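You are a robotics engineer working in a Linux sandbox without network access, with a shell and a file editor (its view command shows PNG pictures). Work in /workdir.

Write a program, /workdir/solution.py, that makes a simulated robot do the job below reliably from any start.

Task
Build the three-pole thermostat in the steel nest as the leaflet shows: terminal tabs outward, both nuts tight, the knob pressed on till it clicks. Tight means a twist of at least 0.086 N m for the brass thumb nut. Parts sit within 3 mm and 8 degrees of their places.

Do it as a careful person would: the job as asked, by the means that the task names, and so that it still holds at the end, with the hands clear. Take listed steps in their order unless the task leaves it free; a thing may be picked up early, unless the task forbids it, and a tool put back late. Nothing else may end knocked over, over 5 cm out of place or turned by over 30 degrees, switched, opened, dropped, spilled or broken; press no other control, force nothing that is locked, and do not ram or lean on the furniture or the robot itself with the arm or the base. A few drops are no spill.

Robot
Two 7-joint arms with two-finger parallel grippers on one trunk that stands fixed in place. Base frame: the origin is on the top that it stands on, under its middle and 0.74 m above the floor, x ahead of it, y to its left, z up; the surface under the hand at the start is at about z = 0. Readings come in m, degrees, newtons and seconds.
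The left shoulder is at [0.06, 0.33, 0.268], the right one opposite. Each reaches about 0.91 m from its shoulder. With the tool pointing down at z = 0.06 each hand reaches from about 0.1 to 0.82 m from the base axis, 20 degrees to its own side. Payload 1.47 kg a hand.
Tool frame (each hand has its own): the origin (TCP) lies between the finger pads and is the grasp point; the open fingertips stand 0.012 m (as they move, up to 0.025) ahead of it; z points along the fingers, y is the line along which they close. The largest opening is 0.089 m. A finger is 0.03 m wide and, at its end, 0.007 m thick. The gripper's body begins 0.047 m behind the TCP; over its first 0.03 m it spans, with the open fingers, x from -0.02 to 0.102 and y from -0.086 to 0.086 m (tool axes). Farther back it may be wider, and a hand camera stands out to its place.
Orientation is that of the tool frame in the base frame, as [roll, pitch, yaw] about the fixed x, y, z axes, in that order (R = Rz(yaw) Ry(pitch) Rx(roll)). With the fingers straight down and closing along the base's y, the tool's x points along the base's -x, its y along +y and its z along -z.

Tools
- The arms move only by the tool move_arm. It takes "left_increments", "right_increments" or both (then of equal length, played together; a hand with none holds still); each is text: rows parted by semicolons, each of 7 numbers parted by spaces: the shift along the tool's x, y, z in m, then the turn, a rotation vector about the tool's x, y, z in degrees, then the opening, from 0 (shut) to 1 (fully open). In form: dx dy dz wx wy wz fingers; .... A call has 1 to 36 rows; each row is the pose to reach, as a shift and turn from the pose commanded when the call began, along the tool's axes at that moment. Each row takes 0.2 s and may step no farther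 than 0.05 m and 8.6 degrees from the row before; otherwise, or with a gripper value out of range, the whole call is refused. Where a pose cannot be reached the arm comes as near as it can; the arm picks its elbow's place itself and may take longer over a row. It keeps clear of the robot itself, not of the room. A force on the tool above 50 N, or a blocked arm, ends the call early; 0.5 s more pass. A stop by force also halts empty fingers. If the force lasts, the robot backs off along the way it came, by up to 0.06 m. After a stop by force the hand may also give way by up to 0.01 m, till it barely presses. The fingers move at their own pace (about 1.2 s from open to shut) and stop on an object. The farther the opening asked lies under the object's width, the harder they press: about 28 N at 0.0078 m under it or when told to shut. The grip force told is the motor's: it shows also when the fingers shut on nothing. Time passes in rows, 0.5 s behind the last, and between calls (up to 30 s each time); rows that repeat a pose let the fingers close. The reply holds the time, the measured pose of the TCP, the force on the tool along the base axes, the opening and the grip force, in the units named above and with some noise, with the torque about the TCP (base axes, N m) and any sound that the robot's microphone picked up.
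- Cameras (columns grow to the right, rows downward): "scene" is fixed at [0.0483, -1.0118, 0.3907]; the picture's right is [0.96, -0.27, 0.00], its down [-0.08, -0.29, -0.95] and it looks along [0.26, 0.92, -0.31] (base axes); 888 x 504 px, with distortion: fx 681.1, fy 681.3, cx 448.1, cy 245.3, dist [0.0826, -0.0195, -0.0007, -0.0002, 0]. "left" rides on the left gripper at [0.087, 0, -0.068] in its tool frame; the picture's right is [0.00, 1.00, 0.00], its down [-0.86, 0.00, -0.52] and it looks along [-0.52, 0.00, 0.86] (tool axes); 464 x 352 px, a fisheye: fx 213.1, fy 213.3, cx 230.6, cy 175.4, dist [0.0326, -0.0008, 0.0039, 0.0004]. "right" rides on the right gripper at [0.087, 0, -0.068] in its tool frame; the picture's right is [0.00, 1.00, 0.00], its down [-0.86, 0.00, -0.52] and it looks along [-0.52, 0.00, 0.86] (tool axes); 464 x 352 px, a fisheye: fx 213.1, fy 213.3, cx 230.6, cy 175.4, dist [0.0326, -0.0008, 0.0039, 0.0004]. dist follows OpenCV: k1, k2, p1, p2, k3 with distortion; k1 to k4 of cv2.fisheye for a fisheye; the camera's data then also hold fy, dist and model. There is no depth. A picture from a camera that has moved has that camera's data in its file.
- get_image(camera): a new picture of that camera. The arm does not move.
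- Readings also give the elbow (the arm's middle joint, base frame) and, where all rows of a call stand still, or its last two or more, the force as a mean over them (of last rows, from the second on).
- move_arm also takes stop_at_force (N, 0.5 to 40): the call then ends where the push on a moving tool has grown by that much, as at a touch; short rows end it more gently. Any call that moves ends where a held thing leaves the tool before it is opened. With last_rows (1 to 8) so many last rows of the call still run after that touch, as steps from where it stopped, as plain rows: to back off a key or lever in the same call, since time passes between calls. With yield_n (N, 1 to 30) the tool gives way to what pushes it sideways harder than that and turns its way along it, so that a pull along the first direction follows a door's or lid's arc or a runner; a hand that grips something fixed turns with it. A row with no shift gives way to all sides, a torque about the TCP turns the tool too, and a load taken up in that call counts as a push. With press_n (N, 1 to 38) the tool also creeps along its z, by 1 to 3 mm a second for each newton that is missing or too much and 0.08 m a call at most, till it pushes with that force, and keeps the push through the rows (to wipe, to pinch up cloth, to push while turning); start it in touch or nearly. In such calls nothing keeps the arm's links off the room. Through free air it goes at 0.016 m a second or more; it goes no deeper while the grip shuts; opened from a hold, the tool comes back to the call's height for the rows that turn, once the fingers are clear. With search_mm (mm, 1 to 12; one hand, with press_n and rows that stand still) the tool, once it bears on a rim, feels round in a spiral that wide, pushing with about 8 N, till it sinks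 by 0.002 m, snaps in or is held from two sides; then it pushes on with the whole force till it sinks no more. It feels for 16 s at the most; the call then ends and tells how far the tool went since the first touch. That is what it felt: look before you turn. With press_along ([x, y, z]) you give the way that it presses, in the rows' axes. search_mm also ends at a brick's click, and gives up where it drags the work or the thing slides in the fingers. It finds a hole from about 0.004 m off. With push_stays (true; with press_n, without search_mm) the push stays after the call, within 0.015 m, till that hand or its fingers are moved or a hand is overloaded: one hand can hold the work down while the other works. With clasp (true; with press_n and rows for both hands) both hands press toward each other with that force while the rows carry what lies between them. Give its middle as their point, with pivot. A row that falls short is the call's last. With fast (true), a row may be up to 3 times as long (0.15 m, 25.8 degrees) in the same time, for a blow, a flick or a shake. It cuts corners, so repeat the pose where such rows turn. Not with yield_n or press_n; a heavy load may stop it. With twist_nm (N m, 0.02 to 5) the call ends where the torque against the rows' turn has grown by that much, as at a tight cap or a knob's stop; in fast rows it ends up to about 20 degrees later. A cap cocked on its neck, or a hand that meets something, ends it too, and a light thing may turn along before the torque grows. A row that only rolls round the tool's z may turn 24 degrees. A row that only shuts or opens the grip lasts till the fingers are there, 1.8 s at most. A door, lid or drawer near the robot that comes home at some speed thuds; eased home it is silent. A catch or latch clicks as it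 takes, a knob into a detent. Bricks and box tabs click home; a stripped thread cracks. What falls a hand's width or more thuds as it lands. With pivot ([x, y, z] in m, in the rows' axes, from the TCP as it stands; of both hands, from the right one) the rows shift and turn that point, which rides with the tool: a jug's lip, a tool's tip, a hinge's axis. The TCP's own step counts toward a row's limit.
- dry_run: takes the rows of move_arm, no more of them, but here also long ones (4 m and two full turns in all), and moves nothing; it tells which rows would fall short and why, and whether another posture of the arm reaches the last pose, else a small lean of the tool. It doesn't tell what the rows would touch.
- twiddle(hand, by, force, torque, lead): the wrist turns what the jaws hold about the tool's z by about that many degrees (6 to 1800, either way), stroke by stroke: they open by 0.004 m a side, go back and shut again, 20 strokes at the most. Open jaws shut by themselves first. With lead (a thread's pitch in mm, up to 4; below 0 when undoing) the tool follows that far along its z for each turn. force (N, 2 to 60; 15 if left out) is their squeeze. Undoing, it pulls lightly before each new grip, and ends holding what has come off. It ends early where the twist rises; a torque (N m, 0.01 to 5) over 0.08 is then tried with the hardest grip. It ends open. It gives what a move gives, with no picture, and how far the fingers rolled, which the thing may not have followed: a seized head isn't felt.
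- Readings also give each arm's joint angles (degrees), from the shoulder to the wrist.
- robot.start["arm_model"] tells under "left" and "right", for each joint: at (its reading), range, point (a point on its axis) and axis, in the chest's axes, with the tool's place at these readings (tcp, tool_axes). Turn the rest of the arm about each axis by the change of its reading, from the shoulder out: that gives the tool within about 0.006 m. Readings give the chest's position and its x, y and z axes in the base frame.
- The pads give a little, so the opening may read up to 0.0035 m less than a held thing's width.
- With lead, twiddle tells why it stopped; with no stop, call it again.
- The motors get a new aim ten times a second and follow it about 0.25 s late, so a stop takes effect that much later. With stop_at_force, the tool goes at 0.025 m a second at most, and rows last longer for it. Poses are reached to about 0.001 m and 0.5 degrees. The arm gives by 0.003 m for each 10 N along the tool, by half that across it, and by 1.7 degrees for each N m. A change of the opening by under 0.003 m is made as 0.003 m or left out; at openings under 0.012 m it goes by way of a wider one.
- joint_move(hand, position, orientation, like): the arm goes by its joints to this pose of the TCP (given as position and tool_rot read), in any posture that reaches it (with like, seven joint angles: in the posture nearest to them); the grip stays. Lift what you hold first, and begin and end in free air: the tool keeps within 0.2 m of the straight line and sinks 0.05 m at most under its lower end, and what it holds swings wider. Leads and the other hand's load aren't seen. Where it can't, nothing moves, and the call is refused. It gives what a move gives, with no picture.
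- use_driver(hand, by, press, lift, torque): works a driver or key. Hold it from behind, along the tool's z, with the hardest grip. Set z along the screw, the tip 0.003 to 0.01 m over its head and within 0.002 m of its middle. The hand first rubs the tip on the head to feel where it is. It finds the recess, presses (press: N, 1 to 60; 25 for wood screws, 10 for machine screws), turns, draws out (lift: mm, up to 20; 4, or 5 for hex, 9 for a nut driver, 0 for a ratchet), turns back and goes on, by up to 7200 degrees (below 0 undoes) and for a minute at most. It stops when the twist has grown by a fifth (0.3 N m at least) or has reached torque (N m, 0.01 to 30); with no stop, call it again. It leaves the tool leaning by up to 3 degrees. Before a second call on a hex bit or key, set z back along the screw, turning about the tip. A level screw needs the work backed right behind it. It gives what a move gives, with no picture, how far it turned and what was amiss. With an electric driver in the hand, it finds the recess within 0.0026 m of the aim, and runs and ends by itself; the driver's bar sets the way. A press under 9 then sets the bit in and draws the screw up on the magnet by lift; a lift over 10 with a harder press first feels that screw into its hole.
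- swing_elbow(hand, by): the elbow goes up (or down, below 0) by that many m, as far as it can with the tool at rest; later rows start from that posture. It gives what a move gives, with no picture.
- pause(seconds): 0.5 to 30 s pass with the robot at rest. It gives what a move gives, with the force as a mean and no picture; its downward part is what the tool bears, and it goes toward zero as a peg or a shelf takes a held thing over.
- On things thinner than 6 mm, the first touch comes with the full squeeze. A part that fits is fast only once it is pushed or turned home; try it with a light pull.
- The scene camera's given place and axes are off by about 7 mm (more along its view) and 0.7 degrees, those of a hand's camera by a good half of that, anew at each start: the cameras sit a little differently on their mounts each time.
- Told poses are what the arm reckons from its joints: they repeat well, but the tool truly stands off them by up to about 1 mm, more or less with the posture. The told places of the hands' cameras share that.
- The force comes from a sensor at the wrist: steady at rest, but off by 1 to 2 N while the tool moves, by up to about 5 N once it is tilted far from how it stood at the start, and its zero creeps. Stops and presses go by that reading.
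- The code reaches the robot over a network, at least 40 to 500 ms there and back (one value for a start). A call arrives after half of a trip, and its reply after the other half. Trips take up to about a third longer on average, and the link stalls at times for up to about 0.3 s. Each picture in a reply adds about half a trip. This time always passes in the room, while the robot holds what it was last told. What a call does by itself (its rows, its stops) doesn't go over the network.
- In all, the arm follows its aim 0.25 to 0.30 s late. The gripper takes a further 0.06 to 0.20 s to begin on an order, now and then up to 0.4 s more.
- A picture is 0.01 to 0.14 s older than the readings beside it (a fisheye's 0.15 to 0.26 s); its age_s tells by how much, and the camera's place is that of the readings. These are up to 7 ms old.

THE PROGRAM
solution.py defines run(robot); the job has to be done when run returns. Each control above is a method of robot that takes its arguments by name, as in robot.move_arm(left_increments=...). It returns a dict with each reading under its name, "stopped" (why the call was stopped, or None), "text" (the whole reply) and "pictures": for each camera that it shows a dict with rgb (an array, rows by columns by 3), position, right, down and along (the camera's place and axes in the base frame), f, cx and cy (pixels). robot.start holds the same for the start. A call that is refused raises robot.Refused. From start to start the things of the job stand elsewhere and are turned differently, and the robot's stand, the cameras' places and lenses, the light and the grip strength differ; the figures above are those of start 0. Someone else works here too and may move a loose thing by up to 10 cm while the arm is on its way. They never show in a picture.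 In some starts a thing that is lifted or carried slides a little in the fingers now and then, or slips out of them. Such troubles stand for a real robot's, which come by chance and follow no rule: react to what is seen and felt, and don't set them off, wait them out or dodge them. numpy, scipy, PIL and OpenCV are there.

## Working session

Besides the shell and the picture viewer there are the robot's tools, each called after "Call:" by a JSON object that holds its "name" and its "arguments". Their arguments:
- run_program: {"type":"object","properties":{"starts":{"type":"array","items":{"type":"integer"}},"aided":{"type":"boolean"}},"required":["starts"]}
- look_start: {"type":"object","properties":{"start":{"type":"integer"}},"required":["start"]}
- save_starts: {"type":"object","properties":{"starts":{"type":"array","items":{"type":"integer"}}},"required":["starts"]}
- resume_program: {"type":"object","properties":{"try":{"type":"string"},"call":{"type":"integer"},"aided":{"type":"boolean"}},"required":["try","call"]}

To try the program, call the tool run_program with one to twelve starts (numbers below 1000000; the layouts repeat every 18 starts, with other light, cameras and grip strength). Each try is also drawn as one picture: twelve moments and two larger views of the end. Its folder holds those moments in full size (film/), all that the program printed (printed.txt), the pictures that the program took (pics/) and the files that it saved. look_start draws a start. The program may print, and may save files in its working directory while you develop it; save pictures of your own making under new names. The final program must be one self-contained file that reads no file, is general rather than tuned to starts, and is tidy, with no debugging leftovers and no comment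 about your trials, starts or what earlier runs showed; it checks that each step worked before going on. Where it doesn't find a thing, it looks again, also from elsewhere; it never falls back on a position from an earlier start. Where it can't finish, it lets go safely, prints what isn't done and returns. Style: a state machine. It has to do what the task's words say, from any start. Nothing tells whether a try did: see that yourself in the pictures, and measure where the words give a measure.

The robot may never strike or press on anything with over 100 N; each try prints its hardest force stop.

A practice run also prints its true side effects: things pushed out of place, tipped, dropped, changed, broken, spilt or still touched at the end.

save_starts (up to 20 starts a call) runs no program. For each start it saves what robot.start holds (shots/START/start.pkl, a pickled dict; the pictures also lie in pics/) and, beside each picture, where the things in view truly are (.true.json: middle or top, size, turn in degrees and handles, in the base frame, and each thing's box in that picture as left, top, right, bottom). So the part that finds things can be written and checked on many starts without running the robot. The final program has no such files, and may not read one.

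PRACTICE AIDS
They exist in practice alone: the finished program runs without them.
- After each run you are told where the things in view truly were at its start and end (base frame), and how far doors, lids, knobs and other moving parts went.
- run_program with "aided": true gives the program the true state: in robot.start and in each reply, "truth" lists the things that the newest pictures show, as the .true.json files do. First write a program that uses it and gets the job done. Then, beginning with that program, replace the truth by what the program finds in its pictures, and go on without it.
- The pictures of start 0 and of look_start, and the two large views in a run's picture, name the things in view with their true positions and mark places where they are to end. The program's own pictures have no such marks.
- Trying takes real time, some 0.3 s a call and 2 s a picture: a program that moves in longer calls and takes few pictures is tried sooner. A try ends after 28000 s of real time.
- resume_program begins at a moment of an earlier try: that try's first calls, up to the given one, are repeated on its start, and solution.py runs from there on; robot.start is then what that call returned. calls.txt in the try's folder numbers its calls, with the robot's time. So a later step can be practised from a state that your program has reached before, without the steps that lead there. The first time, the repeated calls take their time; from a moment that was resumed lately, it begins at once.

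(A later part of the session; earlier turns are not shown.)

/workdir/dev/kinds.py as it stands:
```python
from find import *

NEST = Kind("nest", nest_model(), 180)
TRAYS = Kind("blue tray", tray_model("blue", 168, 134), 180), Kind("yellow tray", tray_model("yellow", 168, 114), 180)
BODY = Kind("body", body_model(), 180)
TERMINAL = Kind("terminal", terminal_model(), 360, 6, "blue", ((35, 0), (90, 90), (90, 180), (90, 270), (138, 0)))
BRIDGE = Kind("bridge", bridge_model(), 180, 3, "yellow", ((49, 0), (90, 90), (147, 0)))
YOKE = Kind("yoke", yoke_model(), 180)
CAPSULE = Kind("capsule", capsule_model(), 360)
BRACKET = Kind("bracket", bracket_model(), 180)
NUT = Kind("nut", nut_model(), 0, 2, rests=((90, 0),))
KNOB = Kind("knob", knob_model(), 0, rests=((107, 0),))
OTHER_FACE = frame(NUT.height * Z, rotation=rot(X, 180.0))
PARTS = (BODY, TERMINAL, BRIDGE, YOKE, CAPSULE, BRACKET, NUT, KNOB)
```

Call:
{"name": "run_program", "arguments": {"starts": [112,113,114,115,116,117,124,125,126,127,128,129], "aided": false}}

```text
start 112: the program ran to its end; ended at 1320 s after 555 calls; force stops 0; side effects: none; picture: runs/029_start112/film.png
truly, at the start (base frame, m): ceramic switch body middle [0.5, 0.165, 0.036], turned -30.0 degrees; brass terminal middle [0.318, 0.08, 0.013], turned -110.0 degrees; brass terminal middle [0.305, 0.037, 0.013], turned -105.0 degrees; brass terminal middle [0.293, -0.005, 0.013], turned -100.0 degrees; brass terminal middle [0.362, 0.067, 0.013], turned -110.0 degrees; brass terminal middle [0.35, 0.025, 0.013], turned -105.0 degrees; brass terminal middle [0.337, -0.018, 0.013], turned -100.0 degrees; contact bridge middle [0.484, -0.022, 0.02], turned -80.0 degrees; contact bridge middle [0.489, -0.066, 0.02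], turned -84.0 degrees; contact bridge middle [0.494, -0.11, 0.02], turned -88.0 degrees; pusher yoke middle [0.466, -0.432, 0.005], turned -156.0 degrees; sensor capsule middle [0.405, -0.316, 0.008], turned 103.0 degrees; spindle bracket middle [0.233, -0.218, 0.016], turned 103.0 degrees; brass thumb nut middle [0.656, -0.473, 0.005], turned 172.0 degrees; brass thumb nut middle [0.218, -0.341, 0.005], turned -149.0 degrees; dial knob middle [0.517, -0.241, 0.01], turned -172.0 degrees
truly, at the end (base frame, m): ceramic switch body middle [0.38, -0.2, 0.048], turned -90.0 degrees; brass terminal middle [0.405, -0.219, 0.029], turned 90.0 degrees; brass terminal middle [0.357, -0.219, 0.029], turned -89.0 degrees; contact bridge middle [0.381, -0.219, 0.035], turned -90.0 degrees; pusher yoke middle [0.381, -0.199, 0.055], turned -90.0 degrees; sensor capsule middle [0.383, -0.2, 0.064], turned -92.0 degrees; spindle bracket middle [0.381, -0.2, 0.084], turned 90.0 degrees; brass thumb nut middle [0.38, -0.235, 0.081], turned 125.0 degrees; dial knob middle [0.381, -0.2, 0.097], turned 173.0 degrees
The thermostat is built.

start 113: the program ran to its end; ended at 1356 s after 512 calls; force stops 0; side effects: none; picture: runs/029_start113/film.png
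truly, at the start (base frame, m): ceramic switch body middle [0.157, -0.187, 0.036], turned 30.0 degrees; brass terminal middle [0.267, -0.093, 0.013], turned 1.0 degrees; brass terminal middle [0.311, -0.089, 0.013], turned 6.0 degrees; brass terminal middle [0.356, -0.085, 0.013], turned 11.0 degrees; brass terminal middle [0.263, -0.047, 0.013], turned 1.0 degrees; brass terminal middle [0.307, -0.043, 0.013], turned 6.0 degrees; brass terminal middle [0.351, -0.039, 0.013], turned 11.0 degrees; contact bridge middle [0.249, 0.144, 0.02], turned 30.0 degrees; contact bridge middle [0.288, 0.165, 0.02], turned 26.0 degrees; contact bridge middle [0.327, 0.185, 0.02], turned 22.0 degrees; pusher yoke middle [0.455, 0.124, 0.005], turned 65.0 degrees; sensor capsule middle [0.54, -0.114, 0.008], turned -56.0 degrees; spindle bracket middle [0.79, 0.02, 0.016], turned 52.0 degrees; brass thumb nut middle [0.79, -0.087, 0.005], turned -128.0 degrees; brass thumb nut middle [0.599, 0.034, 0.005], turned -89.0 degrees; dial knob middle [0.697, -0.135, 0.01], turned -13.0 degrees
truly, at the end (base frame, m): ceramic switch body middle [0.5, 0.03, 0.048], turned -180.0 degrees; brass terminal middle [0.501, 0.006, 0.029], turned 0.0 degrees; brass terminal middle [0.481, 0.006, 0.029], turned 2.0 degrees; brass terminal middle [0.519, 0.006, 0.029], turned 0.0 degrees; contact bridge middle [0.5, 0.03, 0.036], turned 0.0 degrees; contact bridge middle [0.519, 0.031, 0.035], turned 1.0 degrees; contact bridge middle [0.481, 0.03, 0.035], turned 1.0 degrees; pusher yoke middle [0.501, 0.03, 0.055], turned -179.0 degrees; sensor capsule middle [0.501, 0.033, 0.064], turned 2.0 degrees; spindle bracket middle [0.501, 0.03, 0.084], turned 0.0 degrees; brass thumb nut middle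 [0.465, 0.03, 0.081], turned -124.0 degrees; brass thumb nut middle [0.535, 0.03, 0.081], turned -98.0 degrees; dial knob middle [0.501, 0.03, 0.097], turned -1.0 degrees; bridge tray middle [0.288, 0.165, 0.007], turned 27.0 degrees; leaflet middle [0.618, 0.298, 0.133], turned 1.0 degrees
grasp: the fingers did not get hold of the terminal
The thermostat is built.

start 114: the program ran to its end; ended at 264 s after 176 calls; force stops 0; side effects: none; picture: runs/029_start114/film.png
truly, at the start (base frame, m): ceramic switch body middle [0.474, -0.125, 0.036], turned 63.0 degrees; brass terminal middle [0.227, 0.11, 0.013], turned -131.0 degrees; brass terminal middle [0.2, 0.075, 0.013], turned -126.0 degrees; brass terminal middle [0.174, 0.039, 0.013], turned -121.0 degrees; brass terminal middle [0.264, 0.083, 0.013], turned -131.0 degrees; brass terminal middle [0.237, 0.047, 0.013], turned -126.0 degrees; brass terminal middle [0.21, 0.012, 0.013], turned -121.0 degrees; contact bridge middle [0.4, 0.075, 0.02], turned -65.0 degrees; contact bridge middle [0.416, 0.034, 0.02], turned -69.0 degrees; contact bridge middle [0.432, -0.007, 0.02], turned -73.0 degrees; pusher yoke middle [0.527, -0.571, 0.005], turned 1.0 degrees; sensor capsule middle [0.503, -0.392, 0.008], turned -79.0 degrees; spindle bracket middle [0.173, -0.442, 0.016], turned 24.0 degrees; brass thumb nut middle [0.396, -0.264, 0.005], turned -45.0 degrees; brass thumb nut middle [0.293, -0.371, 0.005], turned -34.0 degrees; dial knob middle [0.34, -0.311, 0.01], turned 10.0 degrees
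truly, at the end (base frame, m): ceramic switch body middle [0.474, -0.125, 0.036], turned 63.0 degrees; brass terminal middle [0.227, 0.11, 0.013], turned -131.0 degrees; brass terminal middle [0.2, 0.075, 0.013], turned -126.0 degrees; brass terminal middle [0.174, 0.039, 0.013], turned -121.0 degrees; brass terminal middle [0.264, 0.083, 0.013], turned -131.0 degrees; brass terminal middle [0.237, 0.047, 0.013], turned -126.0 degrees; brass terminal middle [0.21, 0.012, 0.013], turned -121.0 degrees; contact bridge middle [0.4, 0.075, 0.02], turned -65.0 degrees; contact bridge middle [0.416, 0.034, 0.02], turned -69.0 degrees; contact bridge middle [0.432, -0.007, 0.02], turned -73.0 degrees; pusher yoke middle [0.527, -0.571, 0.005], turned 1.0 degrees; sensor capsule middle [0.503, -0.392, 0.008], turned -79.0 degrees; spindle bracket middle [0.173, -0.442, 0.016], turned 24.0 degrees; brass thumb nut middle [0.396, -0.264, 0.005], turned -45.0 degrees; brass thumb nut middle [0.293, -0.371, 0.005], turned -34.0 degrees; dial knob middle [0.34, -0.311, 0.01], turned 10.0 degrees
calibrate: the nest is not where it was seen
calibrate: the nest is not where it was seen
calibrate: the nest is not where it was seen
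calibrate: the nest is not where it was seen
calibrate: the nest is not where it was seen
calibrate: the nest is not where it was seen
calibrate: the nest is not where it was seen
calibrate: the nest is not where it was seen
calibrate: the nest is not where it was seen
calibrate: the nest is not where it was seen
calibrate: the nest is not where it was seen
calibrate: the nest is not where it was seen
calibrate: the nest is not where it was seen
Not done: switch body, terminal 1, terminal 2, terminal 3, terminal 4, terminal 5, terminal 6, bridge 1, bridge 2, bridge 3, yoke, capsule, bracket, nut 1, nut 2, knob

start 115: the program ran to its end; ended at 1138 s after 439 calls; force stops 0; side effects: none; picture: runs/029_start115/film.png
truly, at the start (base frame, m): ceramic switch body middle [0.269, 0.3, 0.036], turned -129.0 degrees; brass terminal middle [0.209, 0.113, 0.013], turned -94.0 degrees; brass terminal middle [0.209, 0.069, 0.013], turned -89.0 degrees; brass terminal middle [0.209, 0.024, 0.013], turned -84.0 degrees; brass terminal middle [0.255, 0.114, 0.013], turned -94.0 degrees; brass terminal middle [0.255, 0.069, 0.013], turned -89.0 degrees; brass terminal middle [0.255, 0.025, 0.013], turned -84.0 degrees; contact bridge middle [0.435, 0.144, 0.02], turned -112.0 degrees; contact bridge middle [0.416, 0.104, 0.02], turned -116.0 degrees; contact bridge middle [0.397, 0.064, 0.02], turned -120.0 degrees; pusher yoke middle [0.198, -0.129, 0.005], turned 25.0 degrees; sensor capsule middle [0.446, -0.113, 0.008], turned -22.0 degrees; spindle bracket middle [0.292, -0.257, 0.016], turned 87.0 degrees; brass thumb nut middle [0.305, -0.416, 0.005], turned 156.0 degrees; brass thumb nut middle [0.447, -0.429, 0.005], turned -69.0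 degrees; dial knob middle [0.386, -0.277, 0.01], turned -109.0 degrees
truly, at the end (base frame, m): ceramic switch body middle [0.33, -0.1, 0.048], turned -90.0 degrees; brass terminal middle [0.353, -0.12, 0.029], turned 90.0 degrees; brass terminal middle [0.305, -0.12, 0.029], turned -89.0 degrees; brass terminal middle [0.353, -0.101, 0.029], turned 90.0 degrees; pusher yoke middle [0.329, -0.101, 0.055], turned 90.0 degrees; sensor capsule middle [0.331, -0.101, 0.064], turned -90.0 degrees; spindle bracket middle [0.33, -0.101, 0.084], turned 90.0 degrees; brass thumb nut middle [0.33, -0.135, 0.081], turned 41.0 degrees; dial knob middle [0.33, -0.101, 0.097], turned -94.0 degrees
The thermostat is built.

start 116: the program ran to its end; ended at 1421 s after 572 calls; force stops 0; side effects: none; picture: runs/029_start116/film.png
truly, at the start (base frame, m): ceramic switch body middle [0.251, 0.313, 0.036], turned 69.0 degrees; brass terminal middle [0.223, 0.186, 0.013], turned -94.0 degrees; brass terminal middle [0.223, 0.142, 0.013], turned -89.0 degrees; brass terminal middle [0.223, 0.098, 0.013], turned -84.0 degrees; brass terminal middle [0.269, 0.186, 0.013], turned -94.0 degrees; brass terminal middle [0.269, 0.142, 0.013], turned -89.0 degrees; brass terminal middle [0.269, 0.098, 0.013], turned -84.0 degrees; contact bridge middle [0.465, 0.111, 0.02], turned -97.0 degrees; contact bridge middle [0.457, 0.068, 0.02], turned -101.0 degrees; contact bridge middle [0.449, 0.025, 0.02], turned -105.0 degrees; pusher yoke middle [0.193, -0.062, 0.005], turned -11.0 degrees; sensor capsule middle [0.44, -0.123, 0.008], turned 165.0 degrees; spindle bracket middle [0.078, -0.126, 0.016], turned -127.0 degrees; brass thumb nut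 middle [0.381, -0.47, 0.005], turned -69.0 degrees; brass thumb nut middle [0.281, -0.355, 0.005], turned -170.0 degrees; dial knob middle [0.386, -0.304, 0.01], turned -157.0 degrees
truly, at the end (base frame, m): ceramic switch body middle [0.33, -0.1, 0.048], turned 90.0 degrees; brass terminal middle [0.306, -0.081, 0.029], turned -88.0 degrees; brass terminal middle [0.354, -0.081, 0.029], turned 90.0 degrees; brass terminal middle [0.306, -0.1, 0.029], turned -90.0 degrees; brass terminal middle [0.306, -0.119, 0.029], turned -90.0 degrees; contact bridge middle [0.33, -0.119, 0.035], turned -90.0 degrees; contact bridge middle [0.33, -0.1, 0.036], turned -90.0 degrees; contact bridge middle [0.33, -0.081, 0.035], turned -90.0 degrees; pusher yoke middle [0.331, -0.099, 0.055], turned -90.0 degrees; sensor capsule middle [0.333, -0.099, 0.064], turned -91.0 degrees; spindle bracket middle [0.331, -0.1, 0.084], turned -90.0 degrees; brass thumb nut middle [0.33, -0.135, 0.081], turned 44.0 degrees; brass thumb nut middle [0.33, -0.065, 0.081], turned -42.0 degrees; dial knob middle [0.331, -0.1, 0.097], turned -143.0 degrees
The thermostat is built.

start 117: the program ran to its end; ended at 1310 s after 479 calls; force stops 0; side effects: none; picture: runs/029_start117/film.png
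truly, at the start (base frame, m): ceramic switch body middle [0.327, 0.418, 0.036], turned -55.0 degrees; brass terminal middle [0.261, 0.274, 0.013], turned -101.0 degrees; brass terminal middle [0.255, 0.23, 0.013], turned -96.0 degrees; brass terminal middle [0.25, 0.186, 0.013], turned -91.0 degrees; brass terminal middle [0.306, 0.268, 0.013], turned -101.0 degrees; brass terminal middle [0.301, 0.224, 0.013], turned -96.0 degrees; brass terminal middle [0.295, 0.18, 0.013], turned -91.0 degrees; contact bridge middle [0.582, 0.242, 0.02], turned -95.0 degrees; contact bridge middle [0.576, 0.199, 0.02], turned -99.0 degrees; contact bridge middle [0.57, 0.155, 0.02], turned -103.0 degrees; pusher yoke middle [0.258, 0.014, 0.005], turned 126.0 degrees; sensor capsule middle [0.35, -0.15, 0.008], turned -137.0 degrees; spindle bracket middle [0.521, -0.143, 0.016], turned 34.0 degrees; brass thumb nut middle [0.254, -0.341, 0.005], turned -17.0 degrees; brass thumb nut middle [0.442, -0.271, 0.005], turned 130.0 degrees; dial knob middle [0.377, 0.092, 0.01], turned 179.0 degrees
truly, at the end (base frame, m): ceramic switch body middle [0.38, 0.0, 0.048], turned -90.0 degrees; brass terminal middle [0.356, 0.0, 0.029], turned -90.0 degrees; brass terminal middle [0.404, -0.019, 0.029], turned 90.0 degrees; brass terminal middle [0.356, -0.019, 0.029], turned -90.0 degrees; brass terminal middle [0.356, 0.019, 0.029], turned -89.0 degrees; brass terminal middle [0.404, 0.02, 0.029], turned 90.0 degrees; contact bridge middle [0.38, 0.019, 0.035], turned -89.0 degrees; contact bridge middle [0.38, -0.019, 0.035], turned -90.0 degrees; contact bridge middle [0.38, 0.0, 0.036], turned -90.0 degrees; pusher yoke middle [0.38, 0.0, 0.055], turned 91.0 degrees; sensor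 capsule middle [0.383, 0.0, 0.064], turned -88.0 degrees; spindle bracket middle [0.38, 0.0, 0.084], turned 90.0 degrees; brass thumb nut middle [0.38, 0.035, 0.081], turned -57.0 degrees; brass thumb nut middle [0.38, -0.035, 0.081], turned 138.0 degrees; dial knob middle [0.38, 0.0, 0.097], turned 180.0 degrees; terminal tray middle [0.278, 0.227, 0.007], turned -97.0 degrees
carry: the right hand does not get there
carry: the right hand does not get there
The thermostat is built.

start 124: the program ran to its end; ended at 1108 s after 420 calls; force stops 0; side effects: none; picture: runs/029_start124/film.png
truly, at the start (base frame, m): ceramic switch body middle [0.391, 0.348, 0.036], turned 74.0 degrees; brass terminal middle [0.304, 0.177, 0.013], turned -92.0 degrees; brass terminal middle [0.306, 0.132, 0.013], turned -87.0 degrees; brass terminal middle [0.308, 0.088, 0.013], turned -82.0 degrees; brass terminal middle [0.35, 0.178, 0.013], turned -92.0 degrees; brass terminal middle [0.352, 0.134, 0.013], turned -87.0 degrees; brass terminal middle [0.354, 0.09, 0.013], turned -82.0 degrees; contact bridge middle [0.489, 0.131, 0.02], turned -81.0 degrees; contact bridge middle [0.494, 0.087, 0.02], turned -85.0 degrees; contact bridge middle [0.499, 0.043, 0.02], turned -89.0 degrees; pusher yoke middle [0.189, -0.028, 0.005], turned -1.0 degrees; sensor capsule middle [0.627, -0.371, 0.008], turned 48.0 degrees; spindle bracket middle [0.246, -0.317, 0.016], turned 118.0 degrees; brass thumb nut middle [0.483, -0.21, 0.005], turned -40.0 degrees; brass thumb nut middle [0.404, -0.436, 0.005], turned -168.0 degrees; dial knob middle [0.507, -0.267, 0.01], turned -89.0 degrees
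truly, at the end (base frame, m): ceramic switch body middle [0.38, -0.05, 0.048], turned -90.0 degrees; brass terminal middle [0.357, -0.05, 0.029], turned -90.0 degrees; brass terminal middle [0.404, -0.031, 0.029], turned 90.0 degrees; brass terminal middle [0.405, -0.05, 0.029], turned 90.0 degrees; brass terminal middle [0.405, -0.069, 0.029], turned 89.0 degrees; brass terminal middle [0.356, -0.031, 0.029], turned -90.0 degrees; brass terminal middle [0.357, -0.069, 0.029], turned -90.0 degrees; contact bridge middle [0.381, -0.069, 0.035], turned -89.0 degrees; contact bridge middle [0.38, -0.031, 0.035], turned -90.0 degrees; contact bridge middle [0.38, -0.05, 0.036], turned -90.0 degrees; pusher yoke middle [0.381, -0.05, 0.055], turned -89.0 degrees; sensor capsule middle [0.383, -0.05, 0.064], turned -89.0 degrees; spindle bracket middle [0.38, -0.05, 0.084], turned 90.0 degrees; brass thumb nut middle [0.38, -0.085, 0.081], turned -35.0 degrees; brass thumb nut middle [0.38, -0.015, 0.081], turned -118.0 degrees; dial knob middle [0.38, -0.05, 0.097], turned -89.0 degrees
The thermostat is built.

start 125: the program ran to its end; ended at 1065 s after 430 calls; force stops 0; side effects: none; picture: runs/029_start125/film.png
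truly, at the start (base frame, m): ceramic switch body middle [0.388, 0.384, 0.036], turned 136.0 degrees; brass terminal middle [0.204, 0.105, 0.013], turned -108.0 degrees; brass terminal middle [0.193, 0.062, 0.013], turned -103.0 degrees; brass terminal middle [0.182, 0.019, 0.013], turned -98.0 degrees; brass terminal middle [0.249, 0.094, 0.013], turned -108.0 degrees; brass terminal middle [0.238, 0.051, 0.013], turned -103.0 degrees; brass terminal middle [0.227, 0.008, 0.013], turned -98.0 degrees; contact bridge middle [0.413, 0.186, 0.02], turned -62.0 degrees; contact bridge middle [0.432, 0.146, 0.02], turned -66.0 degrees; contact bridge middle [0.45, 0.106, 0.02], turned -70.0 degrees; pusher yoke middle [0.45, -0.448, 0.005], turned 131.0 degrees; sensor capsule middle [0.391, -0.294, 0.008], turned -91.0 degrees; spindle bracket middle [0.27, -0.292, 0.016], turned 26.0 degrees; brass thumb nut middle [0.271, -0.187, 0.005], turned -109.0 degrees; brass thumb nut middle [0.373, -0.164, 0.005], turned 69.0 degrees; dial knob middle [0.537, -0.066, 0.01], turned 7.0 degrees
truly, at the end (base frame, m): ceramic switch body middle [0.38, -0.05, 0.048], turned 90.0 degrees; brass terminal middle [0.356, -0.05, 0.029], turned -90.0 degrees; brass terminal middle [0.404, -0.05, 0.029], turned 89.0 degrees; brass terminal middle [0.356, -0.031, 0.029], turned -90.0 degrees; brass terminal middle [0.404, -0.069, 0.029], turned 90.0 degrees; brass terminal middle [0.356, -0.07, 0.029], turned -90.0 degrees; contact bridge middle [0.38, -0.069, 0.035], turned -89.0 degrees; contact bridge middle [0.38, -0.032, 0.035], turned -90.0 degrees; contact bridge middle [0.38, -0.05, 0.036], turned -90.0 degrees; pusher yoke middle [0.38, -0.05, 0.055], turned -89.0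 degrees; sensor capsule middle [0.382, -0.05, 0.064], turned -89.0 degrees; spindle bracket middle [0.38, -0.05, 0.084], turned 90.0 degrees; brass thumb nut middle [0.38, -0.085, 0.081], turned -82.0 degrees; brass thumb nut middle [0.38, -0.015, 0.081], turned 23.0 degrees; dial knob middle [0.38, -0.05, 0.097], turned 7.0 degrees
The thermostat is built.

start 126: the program ran to its end; ended at 1228 s after 469 calls; force stops 0; side effects: none; picture: runs/029_start126/film.png
truly, at the start (base frame, m): ceramic switch body middle [0.222, 0.233, 0.036], turned -124.0 degrees; brass terminal middle [0.195, 0.076, 0.013], turned -107.0 degrees; brass terminal middle [0.185, 0.032, 0.013], turned -102.0 degrees; brass terminal middle [0.176, -0.011, 0.013], turned -97.0 degrees; brass terminal middle [0.24, 0.065, 0.013], turned -107.0 degrees; brass terminal middle [0.23, 0.022, 0.013], turned -102.0 degrees; brass terminal middle [0.221, -0.021, 0.013], turned -97.0 degrees; contact bridge middle [0.404, 0.064, 0.02], turned -59.0 degrees; contact bridge middle [0.425, 0.025, 0.02], turned -63.0 degrees; contact bridge middle [0.445, -0.013, 0.02], turned -67.0 degrees; pusher yoke middle [0.222, -0.238, 0.005], turned 136.0 degrees; sensor capsule middle [0.492, -0.486, 0.008], turned -2.0 degrees; spindle bracket middle [0.331, -0.487, 0.016], turned -163.0 degrees; brass thumb nut middle [0.334, -0.254, 0.005], turned 84.0 degrees; brass thumb nut middle [0.395, -0.363, 0.005], turned 162.0 degrees; dial knob middle [0.413, -0.23, 0.01], turned 33.0 degrees
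truly, at the end (base frame, m): ceramic switch body middle [0.33, -0.15, 0.048], turned 90.0 degrees; brass terminal middle [0.305, -0.151, 0.029], turned -90.0 degrees; brass terminal middle [0.305, -0.132, 0.029], turned -92.0 degrees; brass terminal middle [0.353, -0.151, 0.029], turned 90.0 degrees; brass terminal middle [0.353, -0.17, 0.029], turned 90.0 degrees; brass terminal middle [0.305, -0.17, 0.029], turned -90.0 degrees; brass terminal middle [0.353, -0.132, 0.029], turned 90.0 degrees; contact bridge middle [0.329, -0.17, 0.035], turned -90.0 degrees; contact bridge middle [0.329, -0.132, 0.035], turned -90.0 degrees; contact bridge middle [0.329, -0.151, 0.036], turned -90.0 degrees; pusher yoke middle [0.329, -0.151, 0.055], turned -90.0 degrees; sensor capsule middle [0.331, -0.151, 0.064], turned -89.0 degrees; spindle bracket middle [0.33, -0.151, 0.084], turned -90.0 degrees; brass thumb nut middle [0.33, -0.115, 0.081], turned 56.0 degrees; brass thumb nut middle [0.33, -0.185, 0.081], turned -177.0 degrees; dial knob middle [0.33, -0.151, 0.097], turned 3.0 degrees
The thermostat is built.

start 127: the program ran to its end; ended at 1198 s after 475 calls; force stops 0; side effects: none; picture: runs/029_start127/film.png
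truly, at the start (base frame, m): ceramic switch body middle [0.42, 0.32, 0.036], turned 54.0 degrees; brass terminal middle [0.183, 0.194, 0.013], turned -78.0 degrees; brass terminal middle [0.195, 0.151, 0.013], turned -73.0 degrees; brass terminal middle [0.207, 0.108, 0.013], turned -68.0 degrees; brass terminal middle [0.227, 0.206, 0.013], turned -78.0 degrees; brass terminal middle [0.239, 0.163, 0.013], turned -73.0 degrees; brass terminal middle [0.251, 0.121, 0.013], turned -68.0 degrees; contact bridge middle [0.384, 0.157, 0.02], turned -75.0 degrees; contact bridge middle [0.394, 0.114, 0.02], turned -79.0 degrees; contact bridge middle [0.403, 0.071, 0.02], turned -83.0 degrees; pusher yoke middle [0.387, -0.336, 0.005], turned -133.0 degrees; sensor capsule middle [0.159, -0.082, 0.008], turned -39.0 degrees; spindle bracket middle [0.38, -0.23, 0.016], turned 155.0 degrees; brass thumb nut middle [0.264, -0.116, 0.005], turned 66.0 degrees; brass thumb nut middle [0.182, -0.259, 0.005], turned 15.0 degrees; dial knob middle [0.353, -0.135, 0.01], turned -6.0 degrees
truly, at the end (base frame, m): ceramic switch body middle [0.33, -0.05, 0.048], turned 90.0 degrees; brass terminal middle [0.305, -0.05, 0.029], turned -90.0 degrees; brass terminal middle [0.305, -0.069, 0.029], turned -90.0 degrees; brass terminal middle [0.353, -0.069, 0.029], turned 90.0 degrees; brass terminal middle [0.305, -0.031, 0.029], turned -90.0 degrees; contact bridge middle [0.33, -0.031, 0.035], turned -90.0 degrees; contact bridge middle [0.329, -0.05, 0.036], turned -90.0 degrees; contact bridge middle [0.33, -0.068, 0.035], turned -90.0 degrees; pusher yoke middle [0.33, -0.05, 0.055], turned -90.0 degrees; sensor capsule middle [0.332, -0.05, 0.064], turned -91.0 degrees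; spindle bracket middle [0.33, -0.05, 0.084], turned 90.0 degrees; brass thumb nut middle [0.33, -0.085, 0.081], turned 131.0 degrees; brass thumb nut middle [0.33, -0.015, 0.081], turned 11.0 degrees; dial knob middle [0.33, -0.05, 0.097], turned -7.0 degrees
The thermostat is built.

start 128: the program ran to its end; ended at 1166 s after 451 calls; force stops 0; side effects: none; picture: runs/029_start128/film.png
truly, at the start (base frame, m): ceramic switch body middle [0.266, 0.337, 0.036], turned 144.0 degrees; brass terminal middle [0.225, 0.053, 0.013], turned -89.0 degrees; brass terminal middle [0.229, 0.008, 0.013], turned -84.0 degrees; brass terminal middle [0.234, -0.036, 0.013], turned -79.0 degrees; brass terminal middle [0.271, 0.057, 0.013], turned -89.0 degrees; brass terminal middle [0.275, 0.013, 0.013], turned -84.0 degrees; brass terminal middle [0.279, -0.032, 0.013], turned -79.0 degrees; contact bridge middle [0.481, 0.132, 0.02], turned -74.0 degrees; contact bridge middle [0.491, 0.09, 0.02], turned -78.0 degrees; contact bridge middle [0.501, 0.047, 0.02], turned -82.0 degrees; pusher yoke middle [0.286, -0.297, 0.005], turned -143.0 degrees; sensor capsule middle [0.227, -0.144, 0.008], turned -88.0 degrees; spindle bracket middle [0.487, -0.315, 0.016], turned -40.0 degrees; brass thumb nut middle [0.436, -0.108, 0.005], turned 42.0 degrees; brass thumb nut middle [0.336, -0.18, 0.005], turned -59.0 degrees; dial knob middle [0.346, -0.414, 0.01], turned -52.0 degrees
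truly, at the end (base frame, m): ceramic switch body middle [0.38, -0.1, 0.048], turned 90.0 degrees; brass terminal middle [0.356, -0.1, 0.029], turned -90.0 degrees; brass terminal middle [0.355, -0.081, 0.029], turned -90.0 degrees; brass terminal middle [0.403, -0.081, 0.029], turned 90.0 degrees; brass terminal middle [0.403, -0.1, 0.029], turned 90.0 degrees; brass terminal middle [0.404, -0.119, 0.029], turned 90.0 degrees; brass terminal middle [0.356, -0.12, 0.029], turned -90.0 degrees; contact bridge middle [0.38, -0.082, 0.035], turned -90.0 degrees; contact bridge middle [0.38, -0.101, 0.036], turned -90.0 degrees; contact bridge middle [0.38, -0.12, 0.035], turned -90.0 degrees; pusher yoke middle [0.379, -0.101, 0.055], turned -89.0 degrees; sensor capsule middle [0.381, -0.101, 0.064], turned -88.0 degrees; spindle bracket middle [0.38, -0.1, 0.084], turned -90.0 degrees; brass thumb nut middle [0.38, -0.135, 0.081], turned 5.0 degrees; brass thumb nut middle [0.38, -0.065, 0.081], turned -53.0 degrees; dial knob middle [0.38, -0.1, 0.097], turned -7.0 degrees
The thermostat is built.

start 129: the program ran to its end; ended at 1350 s after 514 calls; force stops 0; side effects: none; picture: runs/029_start129/film.png
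truly, at the start (base frame, m): ceramic switch body middle [0.839, -0.09, 0.036], turned 129.0 degrees; brass terminal middle [0.643, 0.054, 0.013], turned 166.0 degrees; brass terminal middle [0.6, 0.062, 0.013], turned 171.0 degrees; brass terminal middle [0.556, 0.069, 0.013], turned 176.0 degrees; brass terminal middle [0.635, 0.008, 0.013], turned 166.0 degrees; brass terminal middle [0.592, 0.016, 0.013], turned 171.0 degrees; brass terminal middle [0.548, 0.024, 0.013], turned 176.0 degrees; contact bridge middle [0.598, -0.128, 0.02], turned -147.0 degrees; contact bridge middle [0.56, -0.15, 0.02], turned -151.0 degrees; contact bridge middle [0.522, -0.172, 0.02], turned -155.0 degrees; pusher yoke middle [0.323, 0.164, 0.005], turned -68.0 degrees; sensor capsule middle [0.262, -0.113, 0.008], turned 92.0 degrees; spindle bracket middle [0.245, 0.0, 0.016], turned 6.0 degrees; brass thumb nut middle [0.135, 0.068, 0.005], turned 117.0 degrees; brass thumb nut middle [0.078, -0.217, 0.005], turned -53.0 degrees; dial knob middle [0.158, 0.237, 0.01], turned -149.0 degrees
truly, at the end (base frame, m): ceramic switch body middle [0.4, -0.03, 0.048], turned -180.0 degrees; brass terminal middle [0.4, -0.006, 0.029], turned 180.0 degrees; brass terminal middle [0.419, -0.006, 0.029], turned 179.0 degrees; brass terminal middle [0.42, -0.055, 0.029], turned 0.0 degrees; brass terminal middle [0.4, -0.054, 0.029], turned 0.0 degrees; brass terminal middle [0.381, -0.055, 0.029], turned 0.0 degrees; brass terminal middle [0.381, -0.007, 0.029], turned -180.0 degrees; contact bridge middle [0.419, -0.03, 0.035], turned -180.0 degrees; contact bridge middle [0.382, -0.031, 0.035], turned -180.0 degrees; contact bridge middle [0.4, -0.03, 0.036], turned 179.0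 degrees; pusher yoke middle [0.4, -0.03, 0.055], turned 1.0 degrees; sensor capsule middle [0.4, -0.033, 0.064], turned -178.0 degrees; spindle bracket middle [0.4, -0.03, 0.084], turned 0.0 degrees; brass thumb nut middle [0.365, -0.03, 0.081], turned 79.0 degrees; brass thumb nut middle [0.435, -0.03, 0.081], turned -93.0 degrees; dial knob middle [0.4, -0.03, 0.097], turned -151.0 degrees
carry: stopped in row 3 (right hand): the arm was blocked (forearm on something outside); the commanded pose is now the measured one
carry: stopped in row 3 (right hand): the arm was blocked (forearm on something outside); the commanded pose is now the measured one
carry: stopped in row 19 (right hand): the arm was blocked (forearm on something outside); the commanded pose is now the measured one
carry: stopped in row 7 (right hand): the arm was blocked (forearm on something outside); the commanded pose is now the measured one
The thermostat is built.
```

```bash
cd /workdir/dev; mkdir -p ../old/v029; cp kin.py devlog.py vis.py parts.py find.py kinds.py arm.py space.py steps.py bench.py job.py ../old/v029/; python /tmp/stat.py 029 | cut -c1-330; grep -h " rolled " ../runs/029_*/log.txt | grep -v "~" | awk '{printf "%s ", $4}'; echo; head -30 ../runs/029_start114/log.txt | cut -c1-200
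```

```text
start112 {'approach': 20, 'align': 18, 'set_down': 2} []
start113 {'search': 2, 'approach': 24, 'align': 16, 'set_down': 4, 'inspect': 1} ['terminal 2 grasp@104: the fingers did not get hold of the terminal']
start114 {} ['switch body calibrate@15: the nest is not where it was seen', 'switch body calibrate@28: the nest is not where it was seen', 'switch body calibrate@41: the nest is not where it was seen', 'switch body calibrate@54: the nest is not where it was seen', 'switch body calibrate@67: the nest is not where it was seen', 's
start115 {'approach': 17, 'align': 16} []
start116 {'search': 1, 'approach': 18, 'align': 19} []
start117 {'approach': 19, 'align': 17, 'set_down': 1} ['bridge 2 NOT SEATED', 'nut 2 carry@395: the right hand does not get there', 'nut 2 carry@404: the right hand does not get there']
start124 {'approach': 16, 'align': 17} []
start125 {'approach': 16, 'align': 17} []
start126 {'approach': 19, 'align': 16, 'set_down': 1} ['bridge 2 NOT SEATED']
start127 {'approach': 18, 'align': 16, 'set_down': 2} []
start128 {'approach': 18, 'align': 16, 'set_down': 1} []
start129 {'search': 2, 'approach': 21, 'align': 16, 'set_down': 4} ['terminal 1 carry@77: stopped in row 3 (right hand): the arm was blocked (forearm ', 'terminal 1 carry@80: stopped in row 3 (right hand): the arm was blocked (forearm ', 'terminal 3 carry@144: stopped in row 19 (right hand): the arm was blocked (forearm', 'termi
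switch body  {1: 10, 3: 1} last [-0.6  0.   0.6] first [-0.6  0.1  4.3] []
term         {2: 40, 4: 1, 5: 2, 7: 1} last [-0.4 -0.1  0.1] first [5.1 6.6 8.9] [[6.6, 6.1, 6.2, 5.8, -0.3], [6.4, 6.9, 6.9, 6.1, 6.3, 6.9, 0.0], [5.4, 6.4, 7.1, 7.0, -0.0]]
term_mid     {2: 20, 3: 1, 7: 1, 8: 2} last [3.6 4.4 7.4] first [5.3 6.7 8.4] [[5.5, 6.2, 6.4, 6.1, 6.6, 6.3, 6.8, 6.8], [6.3, 6.3, 6.0, 7.2, 6.9, 6.4, 6.8, 7.4], [6.0, 6.1, 6.9, 6.5, 6.2, 6.7, 5.0]]
bridge       {2: 22, 4: 10, 5: 1} last [-0.3  0.1  1.5] first [6.1 7.  7.9] [[7.1, 6.1, 7.3, 6.4, 0.2]]
yoke         {1: 9, 2: 2} last [-0.8 -0.2  0.6] first [-0.8  0.   8.9] []
capsule      {1: 11} last [-1.4 -0.3  0.4] first [-1.4 -0.3  0.4] []
bracket      {1: 11} last [-0.9 -0.3  0. ] first [-0.9 -0.3  0. ] []
nut          {2: 20, 4: 1, 5: 1, 8: 2} last [ 4.1  4.7 10.7] first [3.9 8.1 9. ] [[3.9, 10.3, 10.0, 7.4, 10.8, 7.6, 10.7, 10.7], [4.6, 10.8, 10.6, 7.6, 10.1, 7.3, 7.4, 10.3], [7.3, 7.4, 7.9, 8.0, 4.7]]
knob         {1: 7, 3: 2, 4: 1, 5: 1} last [1.  1.5 2. ] first [ 1.   1.6 11.5] [[11.3, 11.3, 10.8, 12.1, 2.0]]
lift [1.3 2.2 5.  5.9 6.6] Fz [-2.7 -1.2  0.4  2.8  3.9]
2189.00 2172.00 2165.00 2156.00 2171.00 2151.00 2171.00 2144.00 2142.00 2173.00 2147.00 2146.00 2230.00 2134.00 2178.00 2173.00 2180.00 2200.00 2164.00 2183.00 2163.00 2191.00 
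   0    0.0 == orient switch body
   0    0.0 leaflet 0.86 [-36. 225.   0.   0.   0.   0.]
   0    0.0 == calibrate switch body
   0    0.0 route left [462.  23. 314.] [240. 544. 300.] [-50. -40.  -0. 139.  -0.  80.   0.]
   2   12.0       q [-24. -36. -12. 135.  -8.  81.  -6.]
   3   14.0 route right [ 415. -411.  272.] [ 387. -161.  250.] [ 27. -20.   1. 134.   0.  67.  27.]
   5   21.2       q [ -8. -24.  31. 133.  13.  68.  15.]
   5   21.2 posture off by [-35.  -4.  31.  -0.  13.   1. -12.] (0.3202733418065304, 0.1346643879963197)
   7   22.7       picture 001_calibrate wall 19 cpu 3
   7   22.7 route right [ 387. -161.  250.] [ 392. -168.   63.] [ 30.  -1.  -4. 149.  -0.  31.  26.]
   8   27.8       q [ 24.  -1.   2. 150.   0.  31.  26.]
  11   30.1       picture 002_calibrate wall 31 cpu 5
  13   32.0       picture 003_calibrate wall 33 cpu 5
  15   33.8       picture 004_calibrate wall 35 cpu 5
  15   33.8 cal right [ 3.67  2.85 -5.11  0.17  0.05  0.28] 0.97 475
  15   33.8 nest [ 3.75 -1.4   0.    0.    0.   -0.32] 0.21
  15   33.8 TROUBLE the nest is not where it was seen
  15   33.8 == recover switch body
  18   39.3 == calibrate switch body
  18   39.3 route right [ 392. -168.  150.] [ 392. -168.  250.] [ 26. -20.  -0. 133.  -0.  67.  26.]
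  20   41.3       picture 005_calibrate wall 42 cpu 6
  20   41.3 route right [ 392. -167.  250.] [ 392. -167.   63.] [ 35.  -1.  -9. 149.  -0.  31.  26.]
  21   46.5       q [ 23.  -1.   3. 149.  -0.  32.  26.]
  24   48.8       picture 006_calibrate wall 59 cpu 9
  26   50.6       picture 007_calibrate wall 61 cpu 9
  28   52.5       picture 008_calibrate wall 63 cpu 9
  28   52.5 cal right [ 3.6   2.83 -5.09  0.16  0.09  0.28] 0.97 480
  28   52.5 nest [ 3.89 -1.75  0.   -0.    0.   -0.39] 0.20
  28   52.5 TROUBLE the nest is not where it was seen
  28   52.5 == recover switch body
```

```bash
cd /workdir/dev; cat tools.py; grep -n "TROUBLE" ../runs/029_start129/log.txt ../runs/029_start117/log.txt ../runs/029_start113/log.txt| cut -c1-160
```

```text
from kinds import *
import pickle, json, glob, time
np.set_printoptions(precision=2,suppress=True,linewidth=190)
KINDS={k.name:k for k in TRAYS+PARTS}
OFF=dict(terminal=(0,5,0),capsule=(0,-2.5,0))
def poses(things):
    out=[]
    for t in things:
        k=t['name'].split()[-1]
        if k in KINDS: out.append((k,frame((t['centre'][0]*1000,t['centre'][1]*1000,t['foot_top_z'][0]*1000),t['yaw'])@frame(OFF.get(k,(0,0,0)))))
    return out
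def layout(n):
    seen={}
    for c in ('scene','left','right'):
        for t in json.load(open(f'/workdir/shots/{n%18}/pics/000_{c}.true.json'))['things']: seen[(t['name'],tuple(t['centre']))]=t
    return poses(seen.values())
def campose(p):
    u,_,vt=np.linalg.svd(np.array([p["right"],p["down"],p["along"]],float).T)
    return frame(np.array(p["position"],float)*1000,rotation=u@vt)
def start_view(n,h):
    s=pickle.load(open(f'/workdir/shots/{n}/start.pkl','rb'))
    T=frame(np.array(s[h+'_position'])*1000,rotation=Rotation.from_euler('xyz',s[h+'_tool_rot'],degrees=True).as_matrix())
    return View(s['pictures'][h],T,inv(T)@campose(s['pictures'][h]),finger_model(88.9)+knuckle_model(88.9))
def restore(path):
    d=pickle.load(open(path,'rb')); v=View.__new__(View); v.__dict__.update(d)
    v.rgb=(cv2.imdecode(v.rgb,1) if v.rgb.ndim<3 else v.rgb).astype(np.float32)
    v.hand=[Solid(*s) for s in d.get('hand',d.get('fingers'))]
    K=dict(KINDS,nest=NEST)
    for k in ('load','assembly','loose'):
        if k in d: setattr(v,k,[Thing(K[n],*r) for n,*r in d[k]])
    for k in ('furniture','other'):
        if k in d: setattr(v,k,[Solid(*s) for s in d[k]])
    return v
def overlay(v,solids,others=(),n=480):
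    E=visible_edges(v,solids,others); s,wt=measure(v,E,2)
    px,_=v.project(surface(solids,5))
    lo=px.min(0)-10; hi=px.max(0)+10; zoom=n/max(hi-lo); lo=(lo+hi)/2-n/zoom/2; px,_=v.project(E.point)
    im=cv2.warpAffine(v.rgb,np.array([[1/zoom,0,lo[0]],[0,1/zoom,lo[1]]]),(n,n),flags=cv2.INTER_CUBIC|cv2.WARP_INVERSE_MAP)
    im=(255*(im.clip(0,255)/255)**0.7).astype(np.uint8)
    for i,a in enumerate((px-lo)*zoom if len(s) else []):
        cv2.circle(im,(int(a[0]*16),int(a[1]*16)),16,(0,255,255) if abs(s[i])<1 and wt[i]>0.1 else (255,0,0),-1,cv2.LINE_AA,4)
    return np.ascontiguousarray(im[::-1,::-1,::-1])
def grid(ims,w):
    ims=list(ims)
    while len(ims)%w: ims.append(np.zeros_like(ims[0]))
    return np.vstack([np.hstack(ims[i:i+w]) for i in range(0,len(ims),w)])
../runs/029_start129/log.txt:107:  77  183.0 TROUBLE stopped in row 3 (right hand): the arm was blocked (forearm on something outside); the commanded pose is no
../runs/029_start129/log.txt:114:  80  186.8 TROUBLE stopped in row 3 (right hand): the arm was blocked (forearm on something outside); the commanded pose is no
../runs/029_start129/log.txt:212: 144  313.2 TROUBLE stopped in row 19 (right hand): the arm was blocked (forearm on something outside); the commanded pose is n
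../runs/029_start129/log.txt:217: 147  317.9 TROUBLE stopped in row 7 (right hand): the arm was blocked (forearm on something outside); the commanded pose is no
../runs/029_start117/log.txt:547: 395  966.2 TROUBLE the right hand does not get there
../runs/029_start117/log.txt:559: 404  991.6 TROUBLE the right hand does not get there
../runs/029_start113/log.txt:147: 104  238.1 TROUBLE the fingers did not get hold of the terminal
```

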